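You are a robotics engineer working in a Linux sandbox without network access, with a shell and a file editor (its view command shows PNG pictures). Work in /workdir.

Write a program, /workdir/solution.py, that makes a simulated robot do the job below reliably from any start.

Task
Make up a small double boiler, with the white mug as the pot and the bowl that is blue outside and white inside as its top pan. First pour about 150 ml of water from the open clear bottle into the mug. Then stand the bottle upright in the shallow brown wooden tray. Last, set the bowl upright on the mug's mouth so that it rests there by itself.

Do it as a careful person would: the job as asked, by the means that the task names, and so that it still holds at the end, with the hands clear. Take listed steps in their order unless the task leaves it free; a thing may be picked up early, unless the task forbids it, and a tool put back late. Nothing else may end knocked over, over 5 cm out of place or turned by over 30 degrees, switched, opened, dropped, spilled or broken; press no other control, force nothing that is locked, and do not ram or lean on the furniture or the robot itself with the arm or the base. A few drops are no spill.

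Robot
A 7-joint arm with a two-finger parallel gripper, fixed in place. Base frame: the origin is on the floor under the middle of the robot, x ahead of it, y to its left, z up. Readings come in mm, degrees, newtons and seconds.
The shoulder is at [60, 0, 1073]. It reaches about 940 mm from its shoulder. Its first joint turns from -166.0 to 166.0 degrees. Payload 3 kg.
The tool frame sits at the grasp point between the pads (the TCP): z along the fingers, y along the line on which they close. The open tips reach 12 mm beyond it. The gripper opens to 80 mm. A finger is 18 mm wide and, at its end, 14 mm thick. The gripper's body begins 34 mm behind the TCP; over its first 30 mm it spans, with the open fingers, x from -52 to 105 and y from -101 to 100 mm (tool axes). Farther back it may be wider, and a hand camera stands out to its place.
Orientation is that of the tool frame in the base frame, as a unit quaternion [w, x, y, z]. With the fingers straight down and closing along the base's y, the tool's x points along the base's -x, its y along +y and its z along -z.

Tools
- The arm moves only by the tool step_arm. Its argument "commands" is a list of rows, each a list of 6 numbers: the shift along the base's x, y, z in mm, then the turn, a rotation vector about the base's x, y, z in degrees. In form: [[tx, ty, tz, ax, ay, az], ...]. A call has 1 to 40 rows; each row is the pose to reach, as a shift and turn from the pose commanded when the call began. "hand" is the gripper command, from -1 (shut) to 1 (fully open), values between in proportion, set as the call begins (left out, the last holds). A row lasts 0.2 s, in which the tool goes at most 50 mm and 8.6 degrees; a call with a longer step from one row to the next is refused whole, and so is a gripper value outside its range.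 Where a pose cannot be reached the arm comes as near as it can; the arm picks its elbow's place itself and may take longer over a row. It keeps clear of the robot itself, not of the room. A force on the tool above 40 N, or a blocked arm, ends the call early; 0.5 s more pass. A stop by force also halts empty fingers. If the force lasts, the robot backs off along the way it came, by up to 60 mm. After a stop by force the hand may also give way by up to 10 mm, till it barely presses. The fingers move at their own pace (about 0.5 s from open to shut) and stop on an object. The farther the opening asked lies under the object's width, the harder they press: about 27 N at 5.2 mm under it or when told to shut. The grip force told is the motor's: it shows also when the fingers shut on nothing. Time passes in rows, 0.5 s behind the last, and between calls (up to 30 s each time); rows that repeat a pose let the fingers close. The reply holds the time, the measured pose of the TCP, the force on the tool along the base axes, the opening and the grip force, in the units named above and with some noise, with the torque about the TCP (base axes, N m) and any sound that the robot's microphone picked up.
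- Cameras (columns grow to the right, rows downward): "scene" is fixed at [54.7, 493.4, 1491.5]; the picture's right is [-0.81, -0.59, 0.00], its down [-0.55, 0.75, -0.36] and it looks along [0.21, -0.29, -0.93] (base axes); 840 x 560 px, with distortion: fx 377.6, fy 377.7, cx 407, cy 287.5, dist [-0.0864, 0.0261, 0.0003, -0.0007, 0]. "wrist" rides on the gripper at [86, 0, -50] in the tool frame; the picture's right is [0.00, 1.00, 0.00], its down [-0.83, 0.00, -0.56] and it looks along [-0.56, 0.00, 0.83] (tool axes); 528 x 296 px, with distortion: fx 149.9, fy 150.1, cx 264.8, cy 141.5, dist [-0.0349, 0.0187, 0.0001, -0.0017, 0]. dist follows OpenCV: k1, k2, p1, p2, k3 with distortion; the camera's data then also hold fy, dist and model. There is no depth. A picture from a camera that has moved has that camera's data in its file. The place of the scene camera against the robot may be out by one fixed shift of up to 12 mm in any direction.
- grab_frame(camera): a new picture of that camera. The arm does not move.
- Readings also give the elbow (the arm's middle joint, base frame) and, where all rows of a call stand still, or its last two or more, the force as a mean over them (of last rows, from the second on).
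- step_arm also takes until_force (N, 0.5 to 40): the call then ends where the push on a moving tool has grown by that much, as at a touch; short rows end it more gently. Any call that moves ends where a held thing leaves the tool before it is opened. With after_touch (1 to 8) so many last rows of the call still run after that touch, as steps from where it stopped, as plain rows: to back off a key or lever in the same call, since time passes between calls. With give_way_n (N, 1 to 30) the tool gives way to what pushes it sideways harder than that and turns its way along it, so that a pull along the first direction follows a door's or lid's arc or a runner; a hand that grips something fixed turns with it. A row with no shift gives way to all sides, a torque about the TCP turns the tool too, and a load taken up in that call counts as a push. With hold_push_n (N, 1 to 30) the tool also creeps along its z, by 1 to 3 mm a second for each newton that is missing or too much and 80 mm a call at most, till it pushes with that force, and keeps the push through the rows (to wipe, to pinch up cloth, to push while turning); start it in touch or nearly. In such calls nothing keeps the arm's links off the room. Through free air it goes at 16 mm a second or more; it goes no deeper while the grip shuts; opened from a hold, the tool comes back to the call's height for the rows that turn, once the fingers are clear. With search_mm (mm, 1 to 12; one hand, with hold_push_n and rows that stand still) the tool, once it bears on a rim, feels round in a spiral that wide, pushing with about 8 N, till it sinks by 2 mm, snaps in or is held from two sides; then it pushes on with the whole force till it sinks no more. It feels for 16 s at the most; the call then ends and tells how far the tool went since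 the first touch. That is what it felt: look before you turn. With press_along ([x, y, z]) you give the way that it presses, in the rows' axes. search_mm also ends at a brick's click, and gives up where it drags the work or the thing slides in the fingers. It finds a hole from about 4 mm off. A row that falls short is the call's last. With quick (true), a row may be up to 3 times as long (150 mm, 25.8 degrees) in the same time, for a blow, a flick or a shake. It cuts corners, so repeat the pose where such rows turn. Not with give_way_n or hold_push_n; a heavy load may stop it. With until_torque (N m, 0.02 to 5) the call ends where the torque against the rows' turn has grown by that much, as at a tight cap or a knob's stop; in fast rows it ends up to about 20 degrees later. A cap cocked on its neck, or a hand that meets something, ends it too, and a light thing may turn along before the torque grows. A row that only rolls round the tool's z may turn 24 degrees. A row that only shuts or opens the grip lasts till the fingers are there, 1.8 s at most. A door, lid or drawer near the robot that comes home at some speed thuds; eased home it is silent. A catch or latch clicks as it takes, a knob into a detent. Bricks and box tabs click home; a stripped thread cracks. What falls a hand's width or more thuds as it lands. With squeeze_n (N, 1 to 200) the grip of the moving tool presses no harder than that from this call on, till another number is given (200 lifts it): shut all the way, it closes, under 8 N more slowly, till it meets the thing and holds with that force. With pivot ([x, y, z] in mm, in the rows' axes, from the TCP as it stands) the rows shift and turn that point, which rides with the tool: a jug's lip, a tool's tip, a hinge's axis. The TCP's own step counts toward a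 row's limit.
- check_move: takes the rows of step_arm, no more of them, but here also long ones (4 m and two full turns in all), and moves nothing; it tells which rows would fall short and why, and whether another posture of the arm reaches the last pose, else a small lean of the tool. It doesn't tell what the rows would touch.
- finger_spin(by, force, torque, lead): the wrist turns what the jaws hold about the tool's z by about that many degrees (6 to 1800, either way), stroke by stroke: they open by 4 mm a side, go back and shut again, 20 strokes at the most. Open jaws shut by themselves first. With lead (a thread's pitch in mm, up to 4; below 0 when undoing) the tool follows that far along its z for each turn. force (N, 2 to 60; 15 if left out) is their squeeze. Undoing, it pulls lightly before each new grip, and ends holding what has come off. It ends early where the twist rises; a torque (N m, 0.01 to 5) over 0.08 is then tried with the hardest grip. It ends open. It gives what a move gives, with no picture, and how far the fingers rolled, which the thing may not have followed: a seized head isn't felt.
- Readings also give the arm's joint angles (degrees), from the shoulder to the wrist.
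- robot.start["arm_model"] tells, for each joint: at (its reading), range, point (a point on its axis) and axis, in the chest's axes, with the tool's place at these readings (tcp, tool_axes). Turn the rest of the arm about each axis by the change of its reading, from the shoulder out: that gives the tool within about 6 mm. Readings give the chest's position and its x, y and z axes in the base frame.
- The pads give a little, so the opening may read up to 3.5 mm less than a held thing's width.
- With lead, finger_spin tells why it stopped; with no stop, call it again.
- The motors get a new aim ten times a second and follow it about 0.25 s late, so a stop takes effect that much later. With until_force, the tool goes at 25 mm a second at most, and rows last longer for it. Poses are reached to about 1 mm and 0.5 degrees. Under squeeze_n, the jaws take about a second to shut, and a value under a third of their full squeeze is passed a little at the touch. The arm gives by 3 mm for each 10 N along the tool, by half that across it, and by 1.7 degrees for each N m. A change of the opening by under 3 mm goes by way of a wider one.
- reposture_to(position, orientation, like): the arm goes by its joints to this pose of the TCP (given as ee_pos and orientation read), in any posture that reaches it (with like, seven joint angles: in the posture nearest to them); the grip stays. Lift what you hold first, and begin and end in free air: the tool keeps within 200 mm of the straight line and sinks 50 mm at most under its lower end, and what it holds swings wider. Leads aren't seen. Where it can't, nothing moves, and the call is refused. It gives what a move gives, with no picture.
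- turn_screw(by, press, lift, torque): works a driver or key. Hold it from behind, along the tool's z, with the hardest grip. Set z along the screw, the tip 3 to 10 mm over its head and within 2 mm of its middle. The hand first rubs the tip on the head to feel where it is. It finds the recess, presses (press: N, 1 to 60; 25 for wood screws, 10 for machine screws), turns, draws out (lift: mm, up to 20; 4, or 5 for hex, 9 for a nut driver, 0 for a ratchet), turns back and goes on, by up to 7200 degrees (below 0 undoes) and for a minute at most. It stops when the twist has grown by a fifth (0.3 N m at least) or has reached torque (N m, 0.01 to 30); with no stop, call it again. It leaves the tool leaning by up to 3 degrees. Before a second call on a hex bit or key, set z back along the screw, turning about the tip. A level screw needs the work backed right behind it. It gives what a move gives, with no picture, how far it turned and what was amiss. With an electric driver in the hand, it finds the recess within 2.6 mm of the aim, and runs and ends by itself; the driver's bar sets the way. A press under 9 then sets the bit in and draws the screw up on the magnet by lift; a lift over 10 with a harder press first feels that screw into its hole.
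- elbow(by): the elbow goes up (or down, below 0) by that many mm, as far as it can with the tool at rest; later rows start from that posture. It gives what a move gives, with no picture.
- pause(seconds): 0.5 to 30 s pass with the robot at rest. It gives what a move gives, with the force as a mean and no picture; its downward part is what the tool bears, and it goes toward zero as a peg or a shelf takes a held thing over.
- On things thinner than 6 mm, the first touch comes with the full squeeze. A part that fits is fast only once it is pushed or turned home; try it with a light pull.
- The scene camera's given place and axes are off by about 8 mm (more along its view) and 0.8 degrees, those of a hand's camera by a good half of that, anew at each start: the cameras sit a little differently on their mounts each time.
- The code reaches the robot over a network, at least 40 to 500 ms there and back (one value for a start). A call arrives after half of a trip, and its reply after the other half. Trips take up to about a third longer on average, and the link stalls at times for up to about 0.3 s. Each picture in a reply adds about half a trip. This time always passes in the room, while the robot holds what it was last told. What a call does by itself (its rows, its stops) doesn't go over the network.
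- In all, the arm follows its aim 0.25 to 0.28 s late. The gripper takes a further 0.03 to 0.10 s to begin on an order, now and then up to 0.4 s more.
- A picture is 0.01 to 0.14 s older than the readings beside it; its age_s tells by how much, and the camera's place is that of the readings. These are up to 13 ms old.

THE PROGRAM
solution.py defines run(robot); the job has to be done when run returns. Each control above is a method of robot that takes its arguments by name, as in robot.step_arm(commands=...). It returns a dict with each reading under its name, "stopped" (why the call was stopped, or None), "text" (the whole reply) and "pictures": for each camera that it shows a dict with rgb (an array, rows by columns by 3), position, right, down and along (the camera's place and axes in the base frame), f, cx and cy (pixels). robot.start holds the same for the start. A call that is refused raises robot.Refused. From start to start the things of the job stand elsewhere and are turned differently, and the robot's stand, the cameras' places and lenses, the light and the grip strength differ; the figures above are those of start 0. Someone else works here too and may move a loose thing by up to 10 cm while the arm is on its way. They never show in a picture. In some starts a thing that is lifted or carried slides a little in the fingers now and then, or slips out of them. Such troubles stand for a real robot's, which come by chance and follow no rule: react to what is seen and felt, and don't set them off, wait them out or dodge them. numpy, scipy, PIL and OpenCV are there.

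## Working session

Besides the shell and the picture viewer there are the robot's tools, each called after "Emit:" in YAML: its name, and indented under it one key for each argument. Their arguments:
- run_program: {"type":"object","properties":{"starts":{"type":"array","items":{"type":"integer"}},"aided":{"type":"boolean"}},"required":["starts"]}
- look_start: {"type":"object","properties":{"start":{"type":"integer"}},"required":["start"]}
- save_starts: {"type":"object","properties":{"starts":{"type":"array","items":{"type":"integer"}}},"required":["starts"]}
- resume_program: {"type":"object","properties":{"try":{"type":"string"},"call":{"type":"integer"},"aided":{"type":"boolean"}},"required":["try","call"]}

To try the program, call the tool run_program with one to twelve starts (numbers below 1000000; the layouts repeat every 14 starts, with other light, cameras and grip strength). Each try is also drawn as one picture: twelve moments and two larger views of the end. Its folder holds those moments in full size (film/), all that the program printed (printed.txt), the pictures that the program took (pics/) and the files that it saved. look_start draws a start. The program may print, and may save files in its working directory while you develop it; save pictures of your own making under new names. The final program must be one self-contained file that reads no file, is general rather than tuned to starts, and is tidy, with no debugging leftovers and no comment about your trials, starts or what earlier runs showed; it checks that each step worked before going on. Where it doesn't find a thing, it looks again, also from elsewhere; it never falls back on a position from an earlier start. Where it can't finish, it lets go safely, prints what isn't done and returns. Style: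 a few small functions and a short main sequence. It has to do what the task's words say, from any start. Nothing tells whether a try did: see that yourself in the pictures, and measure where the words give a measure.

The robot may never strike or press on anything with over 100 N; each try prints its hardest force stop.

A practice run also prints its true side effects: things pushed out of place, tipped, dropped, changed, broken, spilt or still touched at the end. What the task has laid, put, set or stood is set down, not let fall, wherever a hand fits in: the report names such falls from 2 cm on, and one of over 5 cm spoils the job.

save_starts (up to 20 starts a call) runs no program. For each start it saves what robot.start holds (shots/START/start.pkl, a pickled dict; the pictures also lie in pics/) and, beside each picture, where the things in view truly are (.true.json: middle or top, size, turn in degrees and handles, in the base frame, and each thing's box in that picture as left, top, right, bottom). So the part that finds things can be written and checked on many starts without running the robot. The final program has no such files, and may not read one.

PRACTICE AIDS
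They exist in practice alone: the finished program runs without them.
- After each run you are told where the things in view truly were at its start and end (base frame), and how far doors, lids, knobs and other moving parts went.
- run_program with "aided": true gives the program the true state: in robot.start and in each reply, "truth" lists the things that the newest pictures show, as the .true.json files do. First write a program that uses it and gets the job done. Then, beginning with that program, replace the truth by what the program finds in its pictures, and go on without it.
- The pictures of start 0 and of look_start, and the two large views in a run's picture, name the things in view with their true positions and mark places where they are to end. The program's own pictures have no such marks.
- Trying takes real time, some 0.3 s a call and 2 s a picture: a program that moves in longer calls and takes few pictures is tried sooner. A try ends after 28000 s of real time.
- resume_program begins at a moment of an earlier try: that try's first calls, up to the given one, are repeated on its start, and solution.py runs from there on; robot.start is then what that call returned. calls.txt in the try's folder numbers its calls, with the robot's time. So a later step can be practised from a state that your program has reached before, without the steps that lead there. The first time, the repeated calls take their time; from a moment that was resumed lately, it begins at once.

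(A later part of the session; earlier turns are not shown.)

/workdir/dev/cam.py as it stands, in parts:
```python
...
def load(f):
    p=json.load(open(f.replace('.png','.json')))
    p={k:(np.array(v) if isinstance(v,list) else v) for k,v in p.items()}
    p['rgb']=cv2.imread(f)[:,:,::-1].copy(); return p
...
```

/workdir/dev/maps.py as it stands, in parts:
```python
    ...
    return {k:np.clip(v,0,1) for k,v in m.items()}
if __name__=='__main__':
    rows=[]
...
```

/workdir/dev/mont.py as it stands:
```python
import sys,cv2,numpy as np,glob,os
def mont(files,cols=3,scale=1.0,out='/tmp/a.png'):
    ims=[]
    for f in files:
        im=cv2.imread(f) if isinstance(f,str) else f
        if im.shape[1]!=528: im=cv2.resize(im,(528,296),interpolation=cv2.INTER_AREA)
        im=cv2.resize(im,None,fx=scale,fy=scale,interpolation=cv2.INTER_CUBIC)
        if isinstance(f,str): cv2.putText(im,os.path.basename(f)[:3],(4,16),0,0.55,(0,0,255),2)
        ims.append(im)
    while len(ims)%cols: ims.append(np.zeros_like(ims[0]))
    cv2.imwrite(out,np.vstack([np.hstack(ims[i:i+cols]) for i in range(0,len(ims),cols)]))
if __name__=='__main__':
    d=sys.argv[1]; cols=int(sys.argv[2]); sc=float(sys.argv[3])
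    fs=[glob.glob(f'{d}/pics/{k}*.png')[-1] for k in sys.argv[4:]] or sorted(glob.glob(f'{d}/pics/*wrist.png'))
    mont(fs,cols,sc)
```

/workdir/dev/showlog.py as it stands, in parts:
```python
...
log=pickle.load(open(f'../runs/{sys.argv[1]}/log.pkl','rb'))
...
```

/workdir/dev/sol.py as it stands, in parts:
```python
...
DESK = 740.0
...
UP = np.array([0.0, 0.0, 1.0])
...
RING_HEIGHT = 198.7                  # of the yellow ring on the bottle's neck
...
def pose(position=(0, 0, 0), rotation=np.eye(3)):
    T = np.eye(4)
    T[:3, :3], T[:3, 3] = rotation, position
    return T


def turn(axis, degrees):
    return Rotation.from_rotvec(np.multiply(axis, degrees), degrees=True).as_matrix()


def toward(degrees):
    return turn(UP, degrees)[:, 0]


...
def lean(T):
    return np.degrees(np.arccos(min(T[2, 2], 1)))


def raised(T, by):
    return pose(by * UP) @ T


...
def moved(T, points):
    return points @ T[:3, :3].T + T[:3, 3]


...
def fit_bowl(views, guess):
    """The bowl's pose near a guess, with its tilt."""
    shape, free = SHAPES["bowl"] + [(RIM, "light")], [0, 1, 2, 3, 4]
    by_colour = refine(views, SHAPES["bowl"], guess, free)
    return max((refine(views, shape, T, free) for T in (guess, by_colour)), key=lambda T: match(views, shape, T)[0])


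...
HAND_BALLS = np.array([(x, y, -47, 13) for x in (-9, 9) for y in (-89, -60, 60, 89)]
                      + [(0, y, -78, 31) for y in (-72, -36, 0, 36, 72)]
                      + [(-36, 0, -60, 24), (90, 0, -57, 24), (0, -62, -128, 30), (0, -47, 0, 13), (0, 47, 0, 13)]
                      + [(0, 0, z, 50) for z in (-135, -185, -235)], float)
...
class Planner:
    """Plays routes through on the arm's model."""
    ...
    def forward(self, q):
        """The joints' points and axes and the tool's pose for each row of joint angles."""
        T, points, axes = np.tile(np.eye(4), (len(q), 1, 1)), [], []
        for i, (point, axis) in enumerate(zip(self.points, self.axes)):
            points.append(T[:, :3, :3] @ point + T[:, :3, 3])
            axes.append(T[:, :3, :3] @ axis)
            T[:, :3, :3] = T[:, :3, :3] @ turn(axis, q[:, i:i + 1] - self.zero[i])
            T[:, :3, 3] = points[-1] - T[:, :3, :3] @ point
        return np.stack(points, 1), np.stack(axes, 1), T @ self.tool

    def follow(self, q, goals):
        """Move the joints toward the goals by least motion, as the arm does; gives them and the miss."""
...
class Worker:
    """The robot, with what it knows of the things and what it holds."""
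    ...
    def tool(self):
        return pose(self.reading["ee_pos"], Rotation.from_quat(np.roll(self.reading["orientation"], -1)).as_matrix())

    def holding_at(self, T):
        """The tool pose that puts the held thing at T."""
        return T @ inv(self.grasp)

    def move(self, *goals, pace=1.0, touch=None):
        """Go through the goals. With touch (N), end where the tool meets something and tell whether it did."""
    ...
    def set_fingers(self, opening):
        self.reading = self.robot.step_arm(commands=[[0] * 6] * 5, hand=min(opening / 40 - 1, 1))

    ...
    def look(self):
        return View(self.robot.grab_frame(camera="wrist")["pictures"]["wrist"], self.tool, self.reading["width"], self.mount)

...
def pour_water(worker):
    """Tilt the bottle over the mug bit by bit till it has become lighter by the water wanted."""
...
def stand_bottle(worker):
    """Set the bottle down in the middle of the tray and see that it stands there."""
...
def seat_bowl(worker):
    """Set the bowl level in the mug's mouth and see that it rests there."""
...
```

```bash
cd /workdir/dev; sed -n 310,385p sol.py; cat t2.py; cat data.py showlog.py multi.py
```

```text
        radii = np.r_[58, 55, 42, 62, 90, balls[:, 3]]
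        return (np.hypot(np.maximum(beside, 0), np.maximum(above, 0)) - radii[:, None]).min(1)

    def costs(self, joints, routes, balls, obstacles):
        """Each route's cost from tight passes, joint limits and travel; infinite where it can't be taken."""
        q = np.tile(joints, (len(routes), 1))
        here = self.forward(q[:1])[2][0]
        paths = np.array([[T for A, B in zip([here] + route, route) for T in sweep(A, B, 6)] for route in routes])
        travel, miss, slack, room = 0, 0, np.inf, np.inf
        for goals in paths.swapaxes(0, 1):
            before, (q, error) = q, self.follow(q, goals)
            travel += abs(q - before).max(1)
            miss = np.maximum(miss, error)
            slack = np.minimum(slack, np.c_[q - self.low, self.high - q, q[:, 3] - 22].min(1))
            room = np.minimum(room, self.room(q, balls, obstacles))
        cost = (np.maximum(40 - room, 0) ** 2).sum(1) + np.maximum(25 - slack, 0) ** 2 + 100 * miss + 0.2 * travel
        return np.where((miss < 4) & (slack > 1) & (room.min(1) > 0), cost, np.inf)


# ---------------------------------------------------------------- the robot at its desk

class Worker:
    """The robot, with what it knows of the things and what it holds."""

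    def __init__(self, robot):
        self.robot, self.reading, self.planner = robot, robot.start, Planner(robot.start)
        self.mount = np.zeros(3)     # the camera's shift, in its own axes
        self.things = {}             # their poses as last seen standing
        self.held = None
        self.grasp = None            # the held thing's pose in the tool frame
        self.picked_at = None        # the tool's pose and the held thing's as the fingers shut
        self.full_weight = None      # the bottle's, before any pouring

    @property
    def tool(self):
        return pose(self.reading["ee_pos"], Rotation.from_quat(np.roll(self.reading["orientation"], -1)).as_matrix())

    def holding_at(self, T):
        """The tool pose that puts the held thing at T."""
        return T @ inv(self.grasp)

    def move(self, *goals, pace=1.0, touch=None):
        """Go through the goals. With touch (N), end where the tool meets something and tell whether it did."""
        path = []
        for A, B in zip((self.tool,) + goals, goals):
            steps = [gap(P, Q) for P, Q in zip([A] + sweep(A, B, 8), sweep(A, B, 8))]
            path += sweep(A, B, int(8 * max(max(norm(d[:3]) / 35, norm(d[3:]) / 6) for d in steps) / pace) + 1)
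        path += path[-1:]
        for i in range(0, len(path), 40):
            rows = [gap(self.tool, T).tolist() for T in path[i:i + 40]]
            self.reading = self.robot.step_arm(commands=rows, **({"until_force": touch} if touch else {}))
            if touch and "as much as was asked" in (self.reading["stopped"] or ""):
                return True
            require(not self.reading["stopped"], self.reading["stopped"])
            miss = gap(self.tool, path[i:i + 40][-1])
            require(norm(miss[:3]) < 15 and norm(miss[3:]) < 4, "the arm fell short of a pose")
        return False

    def set_fingers(self, opening):
        self.reading = self.robot.step_arm(commands=[[0] * 6] * 5, hand=min(opening / 40 - 1, 1))

    def weigh(self, seconds):
        self.reading = self.robot.pause(seconds=seconds)
        return -self.reading["mean force"][2]

    def look(self):
        return View(self.robot.grab_frame(camera="wrist")["pictures"]["wrist"], self.tool, self.reading["width"], self.mount)

    def overlook(self, azimuth, radius, height):
        """Bring the hand, fingers down and elbow up, to a place over the desk."""
        rotation = turn(UP, azimuth) @ turn([0, 1, 0], 187)
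        self.reading = self.robot.reposture_to(position=(AXIS + radius * toward(azimuth) + height * UP).tolist(),
                                               orientation=np.roll(Rotation.from_matrix(rotation).as_quat(), 1).tolist(),
                                               like=[azimuth, -10, 0, 115, 0, 80, 0])

    def others(self, name):
import pickle, json, sys, time
from motion import *
np.set_printoptions(precision=0,suppress=True,linewidth=200)
def layout(i):
    T={}
    for t in json.load(open(f'../shots/{i}/pics/000_scene.true.json'))['things']:
        T.setdefault(t['name'],t)
    f=lambda v: np.array([v[0],v[1],DESK])
    m=T['mug']
    return dict(bottle=f(T['water bottle']['centre']),mug=f(m['centre'])-18.5*toward(m['yaw']),bowl=f(T['bowl']['centre']),tray=f(T['piece tray']['top'])),m['yaw']
def obst(L,yaw,skip,handle=True):
    o={'desk':[(0,0,5000,DESK)],'bottle':[(*L['bottle'][:2],32,958)],'mug':[(*L['mug'][:2],39,835),(*(L['mug']+58*toward(yaw))[:2],20,828)] if handle else [(*L['mug'][:2],78,835)],'bowl':[(*L['bowl'][:2],75,808)],'tray':[(*L['tray'][:2],88,762)]}
    return np.array(sum((v for k,v in o.items() if k not in skip),[]))
def show(tag,K,c,opts):
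    i=c.argmin(); miss,slack,room,q=K.info
    print(f'   {tag:7s} n_ok {np.isfinite(c).sum():3d} best {opts[i]} cost {c[i]:.0f} miss {miss[i]:.1f} slack {slack[i]:.0f} room {room[i]} q {q[i]}')
    return opts[i],q[i]
for i in range(14):
    s=pickle.load(open(f'../shots/{i}/start.pkl','rb')); K=Kinematics(s); L,yaw=layout(i); print(i); t0=time.time()
    az=bearing(L['bottle'])
    q=K.follow(np.array([[az,0,0,110,0,80,0.]]),survey_pose(az)[None],30)[0][0]
    opts=list(range(-120,121,10))
    h,q=show('grasp',K,K.rate(q,[bottle_route(L['bottle'],az+h) for h in opts],obst(L,yaw,['bottle'])),opts)
    held=np.linalg.inv(bottle_grip(np.zeros(3),0))
    car=[np.r_[(held@[0,0,z,1])[:3],r] for z,r in ((33,33),(65,33),(95,33),(125,33),(160,24),(198,16))]
    az=bearing(L['mug']); opts=[(h,a) for h in range(-120,121,15) for a in (-40,40)]
    (h,a),q=show('pour',K,K.rate(q,[[pour_pose(L['mug'],az+h,a,t)@np.linalg.inv(held) for t in (0,45,72,88,45,0)] for h,a in opts],obst(L,yaw,['bottle']),car),opts)
    az=bearing(L['tray']); opts=list(range(-120,121,10))
    def tr(h):
        r=bottle_route(L['tray']+5*UP,az+h); return r[::-1]
    h,q=show('tray',K,K.rate(q,[tr(h) for h in opts],obst(L,yaw,['bottle'])),opts)
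    L['bottle']=L['tray']
    az=bearing(L['bowl']); opts=[(h,s) for h in range(0,360,15) for s in (-1,1)]
    q=K.follow(np.array([[az,0,0,110,0,80,0.]]),survey_pose(az)[None],30)[0][0]
    def br(h,s):
        G=rim_grip(L['bowl'],az+h,s); near=G@pose([0,0,-70]); return [shifted(near,[0,0,160]),near,G,shifted(G,[0,0,140])]
    (h,sg),q=show('bowl',K,K.rate(q,[br(*o) for o in opts],obst(L,yaw,['bowl'])),opts)
    az2=bearing(L['mug']); opts=list(range(-180,180,15))
    def pr(h):
        G=rim_grip(L['mug']+85*UP,az2+h,sg); near=G@pose([0,0,-70]); return [shifted(G,[0,0,55]),G,near,shifted(near,[0,0,100])]
    car=[np.r_[(np.linalg.inv(rim_grip(np.zeros(3),0,sg))@np.r_[50*toward(a)+50*UP,1])[:3],30] for a in range(0,360,45)]
    h,q=show('put',K,K.rate(q,[pr(o) for o in opts],obst(L,yaw,['bowl','mug']),car),opts)
print(time.time()-t0)
import pickle,glob,os
from vision import *
np.set_printoptions(precision=1,suppress=True,linewidth=220)
def logs(pat='*'):
    for f in sorted(glob.glob(f'../runs/{pat}/log.pkl')):
        yield f[8:-8],pickle.load(open(f,'rb'))
def truth(e,k):
    t=e['truth'][k]
    if k=='tray': return pose([*t.get('top',t.get('centre'))[:2],740],turn(UP,t['yaw']))
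    z=t['centre'][2]-{'bottle':106.5,'mug':47.5,'bowl':34}[k]
    if abs(z-740)<1.1: z=740
    return pose([*e['L'][k][:2],z])
def draw(v,parts,T,size=300,pad=14,T2=None):
    uv=np.vstack([v.project(moved(T,p)) for p,c in parts]); lo=np.maximum(uv.min(0)-pad,0); hi=np.minimum(uv.max(0)+pad,[548,316])
    s=size/max((hi-lo).max(),10); mid=(lo+hi)/2
    Mx=np.array([[s,0,size/2-s*mid[0]],[0,s,size/2-s*mid[1]]])
    rgb=v.rgb[:,:,::-1].copy(); h=np.isnan(v.maps['pale']); rgb[h]=rgb[h]*0.6+np.array([0,60,0])
    im=cv2.warpAffine(rgb,Mx,(size,size),flags=cv2.INTER_CUBIC)
    for TT,col in ((T2,(0,255,0)),(T,(0,0,255))):
      if TT is None: continue
      for p,c in parts:
        u=cv2.convexHull(v.project(moved(TT,p)))[:,0]
        cv2.polylines(im,[(np.clip((u-mid)*s+size/2,-3000,3000)*16).astype(np.int32)],True,col,1,cv2.LINE_AA,4)
    return im
def sheet(ims,cols=5,out='/tmp/a.png'):
    while len(ims)%cols: ims.append(ims[0]*0)
    cv2.imwrite(out,np.vstack([np.hstack(ims[i:i+cols]) for i in range(0,len(ims),cols)]))
def label(im,t): cv2.putText(im,t,(3,14),0,0.45,(0,0,255),1,cv2.LINE_AA); return im
USE={'survey':['mug','bowl','tray'],'above bottle':['mug','bowl'],'hover':['mug','bowl'],'near':['mug'],'above bowl':['mug','bowl'],'bowl hover':['bowl'],'bowl near':['bowl'],'pour45':['mug'],'tray side':['tray'],'stood high':[]}
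def trueview(name,e,M={}):
    if not M: M.update(pickle.load(open('mounts.pkl','rb')))
    x=M[name]; p=dict(e['pic']); a=np.array([p[k] for k in ('right','down','along')]); p['position']=p['position']+x[:3]@a
    p['right'],p['down'],p['along']=turn(x[3:],1)@a
    return View(p,e['tool'],e['width'],np.zeros(3))
def calib(log): return calibrate([View(e['pic'],e['tool'],e['width'],np.zeros(3)) for e in log if e['tag']=='survey'])
def mk(e,m): return View(e['pic'],e['tool'],e['width'],m)
import pickle,sys,cv2
from mont import mont
log=pickle.load(open(f'../runs/{sys.argv[1]}/log.pkl','rb'))
if len(sys.argv)==2: print([(i,e['tag']) for i,e in enumerate(log)]); sys.exit()
ims=[]
for i in map(int,sys.argv[3:]):
    e=log[i]; im=cv2.resize(e['pic']['rgb'][:,:,::-1].copy(),(528,296)); cv2.putText(im,f"{i} {e['tag']}",(4,290),0,0.55,(0,0,255),2); ims.append(im)
mont(ims,int(sys.argv[2]))
import pickle,sys,cv2,glob
from mont import mont
tags=sys.argv[1].split(',')
ims=[]
for f in sorted(glob.glob('../runs/*/log.pkl')):
    log=pickle.load(open(f,'rb'))
    es=[]
    for t in tags:
        n=0
        if '#' in t: t,n=t.split('#'); n=int(n)
        c=[e for e in log if e['tag']==t]
        if len(c)>max(n,0): es.append(c[n])
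    if len(es)<len(tags): continue
    for e in es:
        im=cv2.resize(e['pic']['rgb'][:,:,::-1].copy(),(528,296)); cv2.putText(im,f"{f[8:-8]} {e['tag']}",(4,290),0,0.55,(0,0,255),2); ims.append(im)
mont(ims,len(tags))
```

View /workdir/start0/pics/000_scene.png

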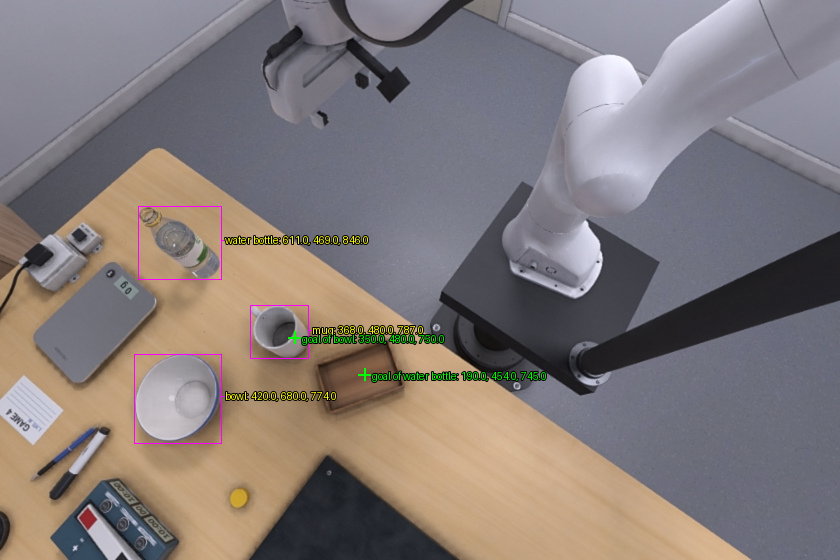

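```bash
cd /workdir/dev; cat > mock.py <<'EOF'
import pickle, json, sys, time
import sol
from sol import *
np.set_printoptions(precision=0,suppress=True,linewidth=200)
def layout(i):
    T={}
    for t in json.load(open(f'../shots/{i}/pics/000_scene.true.json'))['things']:
        T.setdefault(t['name'],t)
    f=lambda v: np.array([v[0],v[1],DESK])
    m=T['mug']; tr=T['piece tray']
    return dict(bottle=pose(f(T['water bottle']['centre'])),mug=pose(f(m['centre'])-17.8*toward(m['yaw']),turn(UP,m['yaw'])),bowl=pose(f(T['bowl']['centre'])),tray=pose(f(tr['top']),turn(UP,tr['yaw'])))
class R:
    class Refused(Exception): pass
    def __init__(s,i):
        s.start=pickle.load(open(f'../shots/{i}/start.pkl','rb')); s.P=Planner(s.start); s.q=np.array([s.start['joint angles']],float); s.width=80; s.t=0; s.minz=1e9; s.poured=0
    def rd(s,st=None):
        T=s.P.forward(s.q)[2][0]
        return {'ee_pos':T[:3,3],'orientation':np.roll(Rotation.from_matrix(T[:3,:3]).as_quat(),1),'joint angles':s.q[0],'width':s.width,'stopped':st,'time':s.t,'mean force':[0,0,-4.15+s.poured/102]}
    def step_arm(s,commands,hand=None,until_force=None):
        T=s.P.forward(s.q)[2][0]
        if hand is not None: s.width=max((hand+1)*40,60 if s.cur=='bottle' else 10)
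        prev=np.zeros(6)
        for r in commands:
            r=np.array(r,float); G=pose(T[:3,3]+r[:3],turn(r[3:],1)@T[:3,:3])
            assert norm(r[:3]-prev[:3])<50 and np.degrees((Rotation.from_rotvec(r[3:],degrees=True)*Rotation.from_rotvec(prev[3:],degrees=True).inv()).magnitude())<8.6
            prev=r
            s.q,e=s.P.follow(s.q,G[None]); s.t+=.2
            if s.w.held=='bottle':
                s.poured=max(s.poured,(lean(G@s.w.grasp)-79.8)*25)
                s.minz=min(s.minz,(moved(G,HAND_BALLS[:,:3])[:,2]-HAND_BALLS[:,3]).min()) if lean(G@s.w.grasp)>30 else s.minz
            if until_force and s.w.held:
                z=(G@s.w.grasp)[2,3]
                if z<(745 if s.w.held=='bottle' else 835): return s.rd('as much as was asked')
        return s.rd()
    def reposture_to(s,position,orientation,like):
        G=pose(position,Rotation.from_quat(np.roll(orientation,-1)).as_matrix()); s.q=np.array([like],float)
        for _ in range(8): s.q,e=s.P.follow(s.q,G[None])
        assert e[0]<1
        return s.rd()
    def pause(s,seconds): s.t+=seconds; return s.rd()
class V:
    def __init__(s,T): s.tool=T; s.eye=moved(T,np.array([86,0,-50.]))
Worker.look=lambda s: V(s.tool)
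Worker.spot=lambda s,n,v: 0
Worker.check_grasp=lambda s,v: None
sol.ring_in_hand=lambda v,g: moved(g,RING_HEIGHT*UP)
sol.fit_bowl=lambda v,g: g
_c=Planner.costs
def c(self,*a):
    x=_c(self,*a); print(f' {x.min():.0f}/{np.isfinite(x).sum()}',end=''); return x
Planner.costs=c
_p=Worker.plan
def p(self,*a,**k):
    o=_p(self,*a,**k); print('',o,end=' |'); return o
Worker.plan=p
if __name__=='__main__':
  for i in map(int,sys.argv[1:] or range(14)):
    r=R(i); w=Worker(r); r.w=w; w.things=layout(i); t0=time.time(); print('\n',i,end=': ')
    try:
        r.cur='bottle'; pour_water(w); stand_bottle(w); r.cur='bowl'; r.poured=0; seat_bowl(w)
    except Trouble as e: print('TROUBLE',e)
    print('   minz',round(r.minz-740),'t',round(r.t),'cpu',round(time.time()-t0,1))
EOF
python mock.py
```

```text
 0:  26/9 80 | 340/10 (105, -55) |Poured 151 ml.
 1263/16 (-100, 70) | 244/9 (120, 1) | 18/17 45 |The bowl leans by 0 degrees, 0 mm off the mug's middle.
   minz 71 t 157 cpu 4.0

 1:  26/9 70 | 314/10 (120, -55) |Poured 151 ml.
 1250/24 (100, 70) | 244/15 (105, 1) | 13/22 75 |The bowl leans by 0 degrees, 0 mm off the mug's middle.
   minz 71 t 153 cpu 3.4

 2:  26/14 80 | 528/12 (90, -55) |Poured 151 ml.
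 1268/5 (-100, 70) | 245/19 (255, -1) | 12/16 285 |The bowl leans by 0 degrees, 0 mm off the mug's middle.
   minz 71 t 156 cpu 3.3

 3:  26/8 80 | 474/6 (105, -55) |Poured 151 ml.
 1252/14 (70, 70) | 491/3 (150, 1) | 15/16 120 |The bowl leans by 0 degrees, 0 mm off the mug's middle.
   minz 71 t 152 cpu 3.4

 4:  29/9 60 | 326/7 (120, -55) |Poured 151 ml.
 1261/17 (60, 70) | 402/9 (135, 1) | 17/16 75 |The bowl leans by 0 degrees, 0 mm off the mug's middle.
   minz 71 t 155 cpu 3.6

 5:  249/6 80 | 451/6 (105, -55) |Poured 151 ml.
 1260/12 (40, 70) | 319/6 (225, 1) | 15/14 255 |The bowl leans by 0 degrees, 0 mm off the mug's middle.
   minz 71 t 154 cpu 3.4

 6:  28/7 60 | 312/9 (120, -55) |Poured 151 ml.
 1256/22 (80, 70) | 245/11 (120, 1) | 13/23 90 |The bowl leans by 0 degrees, 0 mm off the mug's middle.
   minz 71 t 153 cpu 3.2

 7:  97/6 80 | 344/9 (105, -55) |Poured 151 ml.
 1648/6 (20, 70) | 273/4 (240, 1) | 18/10 240 |The bowl leans by 0 degrees, 0 mm off the mug's middle.
   minz 71 t 156 cpu 3.5

 8:  25/12 90 | 284/12 (-105, 55) |Poured 151 ml.
 1249/19 (-100, -70) | 247/14 (120, 1) | 16/18 60 |The bowl leans by 0 degrees, 0 mm off the mug's middle.
   minz 71 t 156 cpu 4.9

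 9:  39/6 30 | 442/6 (105, -55) |Poured 151 ml.
 1253/18 (70, 70) | 319/6 (225, 1) | 15/14 255 |The bowl leans by 0 degrees, 0 mm off the mug's middle.
   minz 71 t 157 cpu 5.6

 10:  26/9 80 | 307/9 (120, -55) |Poured 151 ml.
 1256/20 (80, 70) | 245/12 (120, 1) | 13/23 90 |The bowl leans by 0 degrees, 0 mm off the mug's middle.
   minz 71 t 152 cpu 4.7

 11:  28/7 60 | 365/8 (120, -55) |Poured 151 ml.
 1249/18 (100, 70) | 271/9 (120, 1) | 14/20 90 |The bowl leans by 0 degrees, 0 mm off the mug's middle.
   minz 71 t 154 cpu 5.4

 12:  26/7 80 | 310/10 (105, -55) |Poured 151 ml.
 1248/23 (100, 70) | 244/12 (120, 1) | 13/23 90 |The bowl leans by 0 degrees, 0 mm off the mug's middle.
   minz 71 t 152 cpu 6.7

 13:  27/8 70 | 323/7 (120, -55) |Poured 151 ml.
 1398/6 (20, 70) | 637/4 (225, 1) | 15/14 240 |The bowl leans by 0 degrees, 0 mm off the mug's middle.
   minz 71 t 157 cpu 5.8
```

```bash
cd /workdir/dev; cat sol.py wrap.py > ../solution.py
```

```text
(no output)
```

Emit:
run_program:
  starts: [4,9]
  aided: true

```text
start 4: the program ran to its end; ended at 221 s after 84 calls; force stops 0; side effects: none; picture: runs/009_start4/film.png
truly, at the start (base frame, mm): water bottle middle [753.0, 454.0, 846.0], turned 157.0 degrees; mug middle [418.0, 530.0, 787.0], turned 0.0 degrees; piece tray top [193.0, 469.0, 745.0], turned -6.0 degrees; bowl middle [470.0, 730.0, 774.0], turned 0.0 degrees
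truly, at the end (base frame, mm): water bottle middle [185.0, 465.0, 851.0], turned -155.0 degrees; mug middle [418.0, 530.0, 787.0], turned 0.0 degrees; bowl middle [400.0, 531.0, 867.0], turned -33.0 degrees; piece tray middle [193.0, 469.0, 751.0], turned -6.0 degrees; lid middle [280.0, 800.0, 746.0], turned 0.0 degrees
truly, parts that move: kitchen scale tare button slides from 0 (shut) to 2 (open) mm: -0 at the start, -0 to -0 on the way, -0 at the end; work light switch turns from -10 (shut) to 10 (open) degrees: 10 at the start, 10 to 10 on the way, 10 at the end; top desk pedestal drawer slides from 0 (shut) to 455 (open) mm: 0 at the start, 0 to 0 on the way, 0 at the end; clock minutes key slides from 0 (shut) to 2 (open) mm: -0 at the start, -0 to -0 on the way, -0 at the end; clock start key slides from 0 (shut) to 2 (open) mm: -0 at the start, -0 to -0 on the way, -0 at the end; clock clear key slides from 0 (shut) to 2 (open) mm: -0 at the start, -0 to -0 on the way, -0 at the end; clock rocker turns from -6 (shut) to 6 (open) degrees: 6 at the start, 6 to 6 on the way, 6 at the end; clock battery lid turns from 0 (shut) to 110 (open) degrees: -0 at the start, -0 to -0 on the way, -0 at the end
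1 -1.4]
  [16] in hand [-7.8  3.8  7.7] lean 0.6 width 59.9 err [3.  2.1 0. ] true 0
  [17] bottle [186.8 463.9 745. ] yaw 0 fit 0.50 err [ 1.8 -1.1]
  [18] tray [194.9 471.5 740. ] yaw -7 fit 0.55 err [1.9 2.5]
  [19] mug [404.2 531.3 740. ] yaw 0 fit 0.68 err [4.  1.3]
  [20] bowl [474.4 730.5 740. ] yaw 0 fit 0.72 err [4.4 0.5]
  plan cost 410 of 7
  option (135, 1) t 183.8
  [21] bowl [469.  729.6 740. ] yaw 0 fit 0.72 err [-1.  -0.4]
  [22] bowl [469.9 730.1 740. ] yaw 0 fit 0.63 err [-0.1  0.1]
  weigh 2 3.48 
  [23] in hand [ -1.9 -61.3  41.7] lean 1.2 width 11.3 err [-0.1  0.6 -1.1] true 1
  plan cost 13 of 17
  option 105 t 201.3
  [24] in hand [ -2.8 -61.   40.6] lean 1.2 width 11.3 err [0.3 1.5 0.1] true 0
  [24] mug [400.1 530.8 740. ] yaw -20 fit 0.63 err [-0.1  0.8]
  [25] in hand [ -3.1 -60.7  40.8] lean 0.1 width 11.3 err [-0.1  1.4  0.3] true 2
  [25] mug [400.1 530.7 740. ] yaw 80 fit 0.56 err [-0.1  0.7]
The bowl leans by 2 degrees, 0 mm off the mug's middle.
Done.

start 9: the program ran to its end; ended at 266 s after 86 calls; force stops 0; side effects: none; picture: runs/009_start9/film.png
truly, at the start (base frame, mm): water bottle middle [712.0, 611.0, 846.0], turned 153.0 degrees; mug middle [368.0, 580.0, 787.0], turned 0.0 degrees; piece tray top [155.0, 478.0, 745.0], turned 54.0 degrees; bowl middle [420.0, 780.0, 774.0], turned 0.0 degrees; piece tray middle [155.0, 478.0, 751.0], turned 54.0 degrees
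truly, at the end (base frame, mm): water bottle middle [151.0, 481.0, 851.0], turned -136.0 degrees; mug middle [368.0, 580.0, 787.0], turned 0.0 degrees; piece tray top [155.0, 478.0, 745.0], turned 54.0 degrees; bowl middle [348.0, 581.0, 867.0], turned 29.0 degrees; piece tray middle [155.0, 478.0, 751.0], turned 54.0 degrees
truly, parts that move: work light switch turns from -10 (shut) to 10 (open) degrees: 10 at the start, 10 to 10 on the way, 10 at the end; top desk pedestal drawer slides from 0 (shut) to 455 (open) mm: 0 at the start, 0 to 0 on the way, 0 at the end; clock rocker turns from -6 (shut) to 6 (open) degrees: 6 at the start, 6 to 6 on the way, 6 at the end; clock battery lid turns from 0 (shut) to 110 (open) degrees: -0 at the start, -0 to -0 on the way, -0 at the end; clock clear key slides from 0 (shut) to 2 (open) mm: -0 at the start, -0 to -0 on the way, -0 at the end; clock minutes key slides from 0 (shut) to 2 (open) mm: -0 at the start, -0 to -0 on the way, -0 at the end; clock start key slides from 0 (shut) to 2 (open) mm: -0 at the start, -0 to -0 on the way, -0 at the end
  [16] in hand [-7.5 -0.3  5.3] lean 0.5 width 59.5 err [ 0.8 -0.7 -1.4] true 1
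  [17] bottle [151.9 479.8 745. ] yaw 0 fit 0.46 err [ 0.9 -1.2]
  [18] tray [155.8 476.8 740. ] yaw 54 fit 0.47 err [ 0.8 -1.2]
  [19] mug [349.4 580.3 740. ] yaw 0 fit 0.65 err [-0.8  0.3]
  [20] bowl [418.5 778.7 740. ] yaw 0 fit 0.69 err [-1.5 -1.3]
  plan cost 338 of 6
  option (225, 1) t 217.2
  [21] bowl [420.4 779.3 740. ] yaw 0 fit 0.73 err [ 0.4 -0.7]
  [22] bowl [418.7 780.  740. ] yaw 0 fit 0.62 err [-1.3 -0. ]
  weigh 2 3.17 
  [23] in hand [ -0.9 -62.2  41.3] lean 2.2 width 10.1 err [-1.8 -0.1 -0.7] true 2
  plan cost 15 of 14
  option 255 t 241.8
  [24] in hand [ -1.5 -65.   43.6] lean 1.5 width 9.8 err [-4.2  1.  -2.3] true 0
  [24] mug [350.6 579.6 740. ] yaw 0 fit 0.52 err [ 0.4 -0.4]
  [25] in hand [ -1.5 -62.8  42.2] lean 0.5 width 9.8 err [-2.7 -0.9 -1.7] true 1
  [25] mug [351.1 579.3 740. ] yaw 0 fit 0.48 err [ 0.9 -0.7]
The bowl leans by 11 degrees, 3 mm off the mug's middle.
Done.
```

```bash
cd /workdir; for r in 009_start4 009_start9; do cat runs/$r/printed.txt | grep -v '^ *$'; done; ls runs/009_start4 runs/009_start4/film
```

```text
  [4] mug [406.1 530.3 740. ] yaw 0 fit 0.62 err [5.9 0.3]
  [4] bowl [476.9 728.9 740. ] yaw 0 fit 0.63 err [ 6.9 -1.1]
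  [4] tray [195.6 472.5 740. ] yaw -7 fit 0.61 err [2.6 3.5]
  [4] bottle [756.5 448.3 740. ] yaw 0 fit 0.42 err [ 3.5 -5.7]
  [5] mug [403.3 531.4 740. ] yaw 0 fit 0.67 err [3.1 1.4]
  [6] bottle [754.5 450.  740. ] yaw 0 fit 0.46 err [ 1.5 -4. ]
  plan cost 29 of 8
  option 60 t 33.6
  [7] bottle [752.8 450.7 740. ] yaw 0 fit 0.49 err [-0.2 -3.3]
  [8] bottle [754. 452. 740.] yaw 0 fit 0.56 err [ 1. -2.]
  [10] in hand [-6.4  3.8  7.3] lean 0.2 width 60.7 err [3.5 1.2 0.8] true 1
  weigh 20 4.06 
  plan cost 309 of 7
  option (120, -55) t 76.5
  [11] in hand [-6.8  3.8  7.4] lean 39.4 width 60.7 err [ 0.4  3.5 -2.5] true 41
  [11] mug [401.7 527.1 740. ] yaw 0 fit 0.54 err [ 1.5 -2.9]
  [12] in hand [-6.9  3.8  7.3] lean 45.4 width 60.7 err [ 0.1  2.9 -1.7] true 46
  [12] mug [401.4 527.3 740. ] yaw 0 fit 0.53 err [ 1.2 -2.7]
  [13] in hand [-7.2  3.8  7.3] lean 60.0 width 61.1 err [ 0.5  2.  -2.6] true 61
  [14] in hand [-6.9  3.8  7.2] lean 72.2 width 61.1 err [ 1.3  1.6 -2.9] true 73
  weigh 4 4.11 -5 ml at 77.9
  weigh 4 3.74 33 ml at 80.0
  weigh 4 3.35 72 ml at 82.1
  weigh 4 2.97 111 ml at 84.1
  weigh 4 2.73 136 ml at 85.2
  weigh 10 2.58 151 ml at 85.2
  weigh 10 2.63 146 ml at 0.4
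Poured 146 ml.
  plan cost 1261 of 17
  option (60, 70) t 148.8
  [15] in hand [-7.6  3.8  7.7] lean 39.6 width 60.4 err [1.2 2.7 2.2] true 39
  [15] tray [190.9 467.6 740. ] yaw -7 fit 0.58 err [-2.1 -1.4]
  [16] in hand [-7.8  3.8  7.7] lean 0.6 width 59.9 err [3.  2.1 0. ] true 0
  [17] bottle [186.8 463.9 745. ] yaw 0 fit 0.50 err [ 1.8 -1.1]
  [18] tray [194.9 471.5 740. ] yaw -7 fit 0.55 err [1.9 2.5]
  [19] mug [404.2 531.3 740. ] yaw 0 fit 0.68 err [4.  1.3]
  [20] bowl [474.4 730.5 740. ] yaw 0 fit 0.72 err [4.4 0.5]
  plan cost 410 of 7
  option (135, 1) t 183.8
  [21] bowl [469.  729.6 740. ] yaw 0 fit 0.72 err [-1.  -0.4]
  [22] bowl [469.9 730.1 740. ] yaw 0 fit 0.63 err [-0.1  0.1]
  weigh 2 3.48 
  [23] in hand [ -1.9 -61.3  41.7] lean 1.2 width 11.3 err [-0.1  0.6 -1.1] true 1
  plan cost 13 of 17
  option 105 t 201.3
  [24] in hand [ -2.8 -61.   40.6] lean 1.2 width 11.3 err [0.3 1.5 0.1] true 0
  [24] mug [400.1 530.8 740. ] yaw -20 fit 0.63 err [-0.1  0.8]
  [25] in hand [ -3.1 -60.7  40.8] lean 0.1 width 11.3 err [-0.1  1.4  0.3] true 2
  [25] mug [400.1 530.7 740. ] yaw 80 fit 0.56 err [-0.1  0.7]
The bowl leans by 2 degrees, 0 mm off the mug's middle.
Done.
  [4] mug [348.6 580.6 740. ] yaw 0 fit 0.64 err [-1.6  0.6]
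  [4] bowl [417.4 779.6 740. ] yaw 0 fit 0.60 err [-2.6 -0.4]
  [4] tray [154.6 478.1 740. ] yaw 55 fit 0.62 err [-0.4  0.1]
  [4] bottle [708.  609.6 740. ] yaw 0 fit 0.32 err [-4.  -1.4]
  [5] mug [349.5 580.1 740. ] yaw 0 fit 0.65 err [-0.7  0.1]
  [6] bottle [709.  607.4 740. ] yaw 0 fit 0.32 err [-3.  -3.6]
  plan cost 39 of 6
  option 30 t 40.0
  [7] bottle [711.7 610.1 740. ] yaw 0 fit 0.43 err [-0.3 -0.9]
  [8] bottle [711.8 611.2 740. ] yaw 0 fit 0.52 err [-0.2  0.2]
  [10] in hand [-0.3 -0.2  3.9] lean 0.5 width 60.5 err [-0.1 -0.2  0.1] true 1
  weigh 20 4.04 
  plan cost 421 of 6
  option (105, -55) t 88.3
  [11] in hand [-1.4 -0.3  3.9] lean 40.0 width 60.1 err [ 0.3 -0.6  0.8] true 40
  [11] mug [348.8 580.4 740. ] yaw 0 fit 0.54 err [-1.4  0.4]
  [12] in hand [-1.3 -0.3  3.8] lean 45.2 width 60.1 err [ 0.8 -0.2  0.8] true 45
  [12] mug [348.8 579.6 740. ] yaw 0 fit 0.53 err [-1.4 -0.4]
  [13] in hand [-1.6 -0.3  3.7] lean 60.2 width 60.1 err [ 1.  -0.9  0.7] true 59
  [14] in hand [-1.7 -0.3  3.9] lean 71.9 width 60.1 err [ 1.1 -0.7  1. ] true 71
  weigh 4 4.03 1 ml at 77.8
  weigh 4 3.96 8 ml at 79.8
  weigh 4 3.62 43 ml at 81.9
  weigh 4 3.27 79 ml at 84.0
  weigh 4 2.86 120 ml at 85.9
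  weigh 4 2.51 156 ml at 86.8
  weigh 10 2.36 171 ml at 86.8
  weigh 10 2.42 165 ml at 0.2
Poured 165 ml.
  plan cost 1253 of 17
  option (70, 70) t 176.2
  [15] in hand [-7.6 -0.3  5.4] lean 38.9 width 59.4 err [ 1.5 -0.4 -1.3] true 39
  [15] tray [154.  479.1 740. ] yaw 54 fit 0.56 err [-1.   1.1]
  [16] in hand [-7.5 -0.3  5.3] lean 0.5 width 59.5 err [ 0.8 -0.7 -1.4] true 1
  [17] bottle [151.9 479.8 745. ] yaw 0 fit 0.46 err [ 0.9 -1.2]
  [18] tray [155.8 476.8 740. ] yaw 54 fit 0.47 err [ 0.8 -1.2]
  [19] mug [349.4 580.3 740. ] yaw 0 fit 0.65 err [-0.8  0.3]
  [20] bowl [418.5 778.7 740. ] yaw 0 fit 0.69 err [-1.5 -1.3]
  plan cost 338 of 6
  option (225, 1) t 217.2
  [21] bowl [420.4 779.3 740. ] yaw 0 fit 0.73 err [ 0.4 -0.7]
  [22] bowl [418.7 780.  740. ] yaw 0 fit 0.62 err [-1.3 -0. ]
  weigh 2 3.17 
  [23] in hand [ -0.9 -62.2  41.3] lean 2.2 width 10.1 err [-1.8 -0.1 -0.7] true 2
  plan cost 15 of 14
  option 255 t 241.8
  [24] in hand [ -1.5 -65.   43.6] lean 1.5 width 9.8 err [-4.2  1.  -2.3] true 0
  [24] mug [350.6 579.6 740. ] yaw 0 fit 0.52 err [ 0.4 -0.4]
  [25] in hand [ -1.5 -62.8  42.2] lean 0.5 width 9.8 err [-2.7 -0.9 -1.7] true 1
  [25] mug [351.1 579.3 740. ] yaw 0 fit 0.48 err [ 0.9 -0.7]
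The bowl leans by 11 degrees, 3 mm off the mug's middle.
Done.
runs/009_start4:
calls.txt
film
film.png
log.pkl
pics
printed.txt
solution.py

runs/009_start4/film:
00_0s.png
01_12s.png
02_42s.png
03_55s.png
04_83s.png
05_94s.png
06_112s.png
07_132s.png
08_158s.png
09_178s.png
10_199s.png
11_221s.png
```

View /workdir/runs/009_start4/film.png

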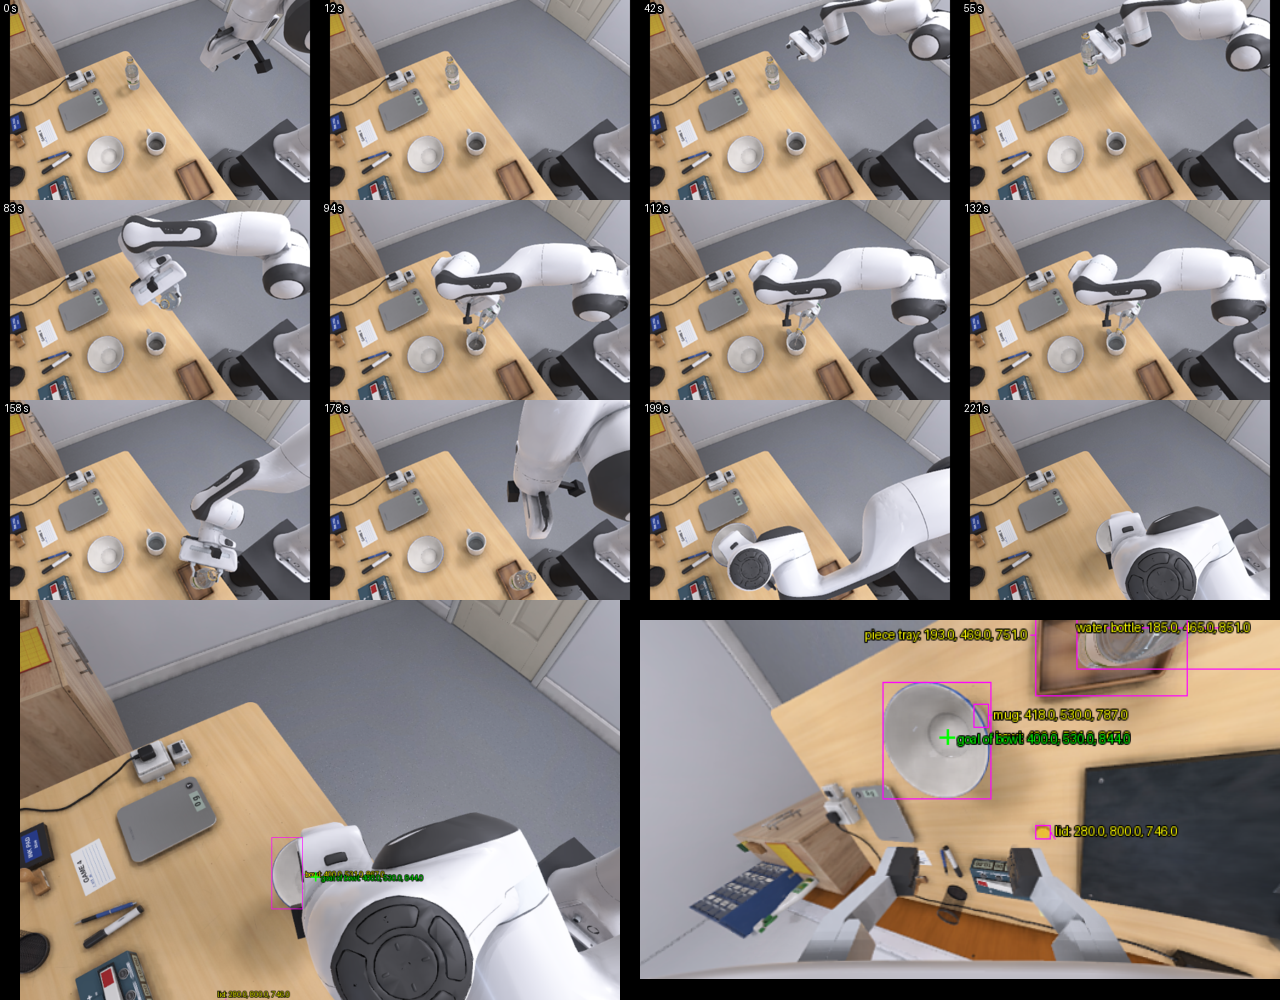

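```bash
cd /workdir/dev; python - <<'EOF'
import pickle
for r in ('009_start4','009_start9'):
    L=pickle.load(open(f'../runs/{r}/log.pkl','rb'))
    print(r); 
    for k,v in L[-1]['truth'].items(): print('  ',v)
EOF
tail -22 ../runs/009_start9/calls.txt | cut -c1-260; python showlog.py 009_start9 3 22 23 24 25 26 17
```

```text
009_start4
   {'name': 'water bottle', 'centre': [185.0, 465.0, 851.0], 'size': [64.0, 64.0, 213.0], 'yaw': -155.0, 'tilt': 0, 'foot_top_z': [745.0, 958.0]}
   {'name': 'mug', 'centre': [418.0, 530.0, 787.0], 'size': [116.0, 78.0, 95.0], 'yaw': 0.0, 'tilt': 0, 'foot_top_z': [740.0, 835.0], 'handles': [[471.0, 530.0, 795.0]]}
   {'name': 'piece tray', 'centre': [193.0, 469.0, 751.0], 'size': [150.0, 100.0, 22.0], 'yaw': -6.0, 'tilt': 0, 'foot_top_z': [740.0, 762.0]}
   {'name': 'bowl', 'centre': [400.0, 531.0, 867.0], 'size': [150.0, 148.0, 68.0], 'yaw': -33.0, 'tilt': 2, 'foot_top_z': [830.0, 905.0]}
009_start9
   {'name': 'water bottle', 'centre': [151.0, 481.0, 851.0], 'size': [64.0, 64.0, 213.0], 'yaw': -136.0, 'tilt': 0, 'foot_top_z': [745.0, 958.0]}
   {'name': 'mug', 'centre': [368.0, 580.0, 787.0], 'size': [116.0, 78.0, 95.0], 'yaw': 0.0, 'tilt': 0, 'foot_top_z': [740.0, 835.0], 'handles': [[421.0, 580.0, 795.0]]}
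   {'name': 'piece tray', 'centre': [155.0, 478.0, 751.0], 'size': [150.0, 100.0, 22.0], 'yaw': 54.0, 'tilt': 0, 'foot_top_z': [740.0, 762.0]}
   {'name': 'bowl', 'centre': [348.0, 581.0, 867.0], 'size': [150.0, 148.0, 68.0], 'yaw': 29.0, 'tilt': 11, 'foot_top_z': [814.0, 919.0]}
65 214.5 s grab_frame
66 217.2 s step_arm
67 224.5 s step_arm
68 225.0 s grab_frame
69 227.3 s step_arm
70 227.8 s grab_frame
71 232.1 s step_arm
72 235.0 s step_arm
73 238.8 s step_arm
74 241.8 s pause
75 242.2 s grab_frame
76 246.4 s step_arm
77 246.8 s grab_frame
78 250.0 s step_arm
79 250.4 s grab_frame
80 253.9 s step_arm
81 256.9 s step_arm
82 258.8 s step_arm
83 260.9 s step_arm
84 263.4 s step_arm
85 265.1 s step_arm
86 265.6 s grab_frame
```

View /tmp/a.png

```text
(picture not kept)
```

```bash
cd /workdir/dev; cat > mkexp.py <<'EOF'
# usage: python mkexp.py RUN LOGINDEX expfile  -> builds ../solution.py that resumes with the logged state
import pickle,sys,numpy as np
run,i,exp=sys.argv[1],int(sys.argv[2]),sys.argv[3]
L=pickle.load(open(f'../runs/{run}/log.pkl','rb')); e=L[i]; nxt=L[min(i+1,len(L)-1)]
st=int(run.split('start')[1])%14
s=pickle.load(open(f'../shots/{st}/start.pkl','rb'))
state=dict(mount=e['mount'].tolist(),held=e['held'],grasp=nxt['grasp'].tolist() if nxt['grasp'] is not None else None,things={k:v.tolist() for k,v in nxt['things'].items()},
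 model={k:np.array(v).tolist() for k,v in s['arm_model'].items()},chest=list(s['chest position']))
src=open('sol.py').read()+open('wrap.py').read()+f'''
STATE={state!r}
def resumed(robot):
    robot.start=dict(robot.start,arm_model=STATE['model']); robot.start.setdefault('chest position',STATE['chest'])
    w=Worker(robot); w.mount=np.array(STATE['mount']); w.held=STATE['held']; w.grasp=np.array(STATE['grasp']); w.things={{k:np.array(v) for k,v in STATE['things'].items()}}
    w.reading=robot.pause(seconds=0.5)
    return w
'''+open(exp).read()+'''
def _run(robot): experiment(resumed(robot))
'''
open('../solution.py','w').write(src)
EOF
cat > e1.py <<'EOF'
def rep(w,tag,pic=True):
    r=w.robot.pause(seconds=2); w.reading=r
    s=f"{tag} tool {np.array(r['ee_pos'])} F {np.round(r['mean force'],2).tolist()} M {np.round(r['moment'],2).tolist()} w {r['width']}"
    if pic:
        v=w.look(); t=TRUTH['bowl']; g=fit_bowl([v],v.tool@w.grasp if w.held else w.things['bowl']); w.things['bowl']=g
        s+=f" true {t['centre']} tilt {t['tilt']} | seen {moved(g,34*UP)} n {np.degrees(g[:2,2])}"
    print(s)
def experiment(w):
    print(w.reading['text'])
    B=w.tool@w.grasp; side=np.degrees(np.arctan2(B[1,0],B[0,0])); print('finger side',toward(side)*100)
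    seat=w.holding_at(pose(w.things['mug'][:3,3]+95*UP,turn(UP,side)))
    print('seat tool',seat[:3,3])
    for dz in (10,4,2,0,-2,-4,-6,-8):
        w.move(raised(seat,dz),pace=0.1); rep(w,f'dz {dz}')
        if w.reading['mean force'][2]>4: break
    for o in (13,16,20,30,48):
        w.set_fingers(o); w.held=None; rep(w,f'open {o}')
EOF
python mkexp.py 009_start9 25 e1.py; python -c "
import sys; sys.path.insert(0,'..'); import solution"
```

```text
(no output)
```

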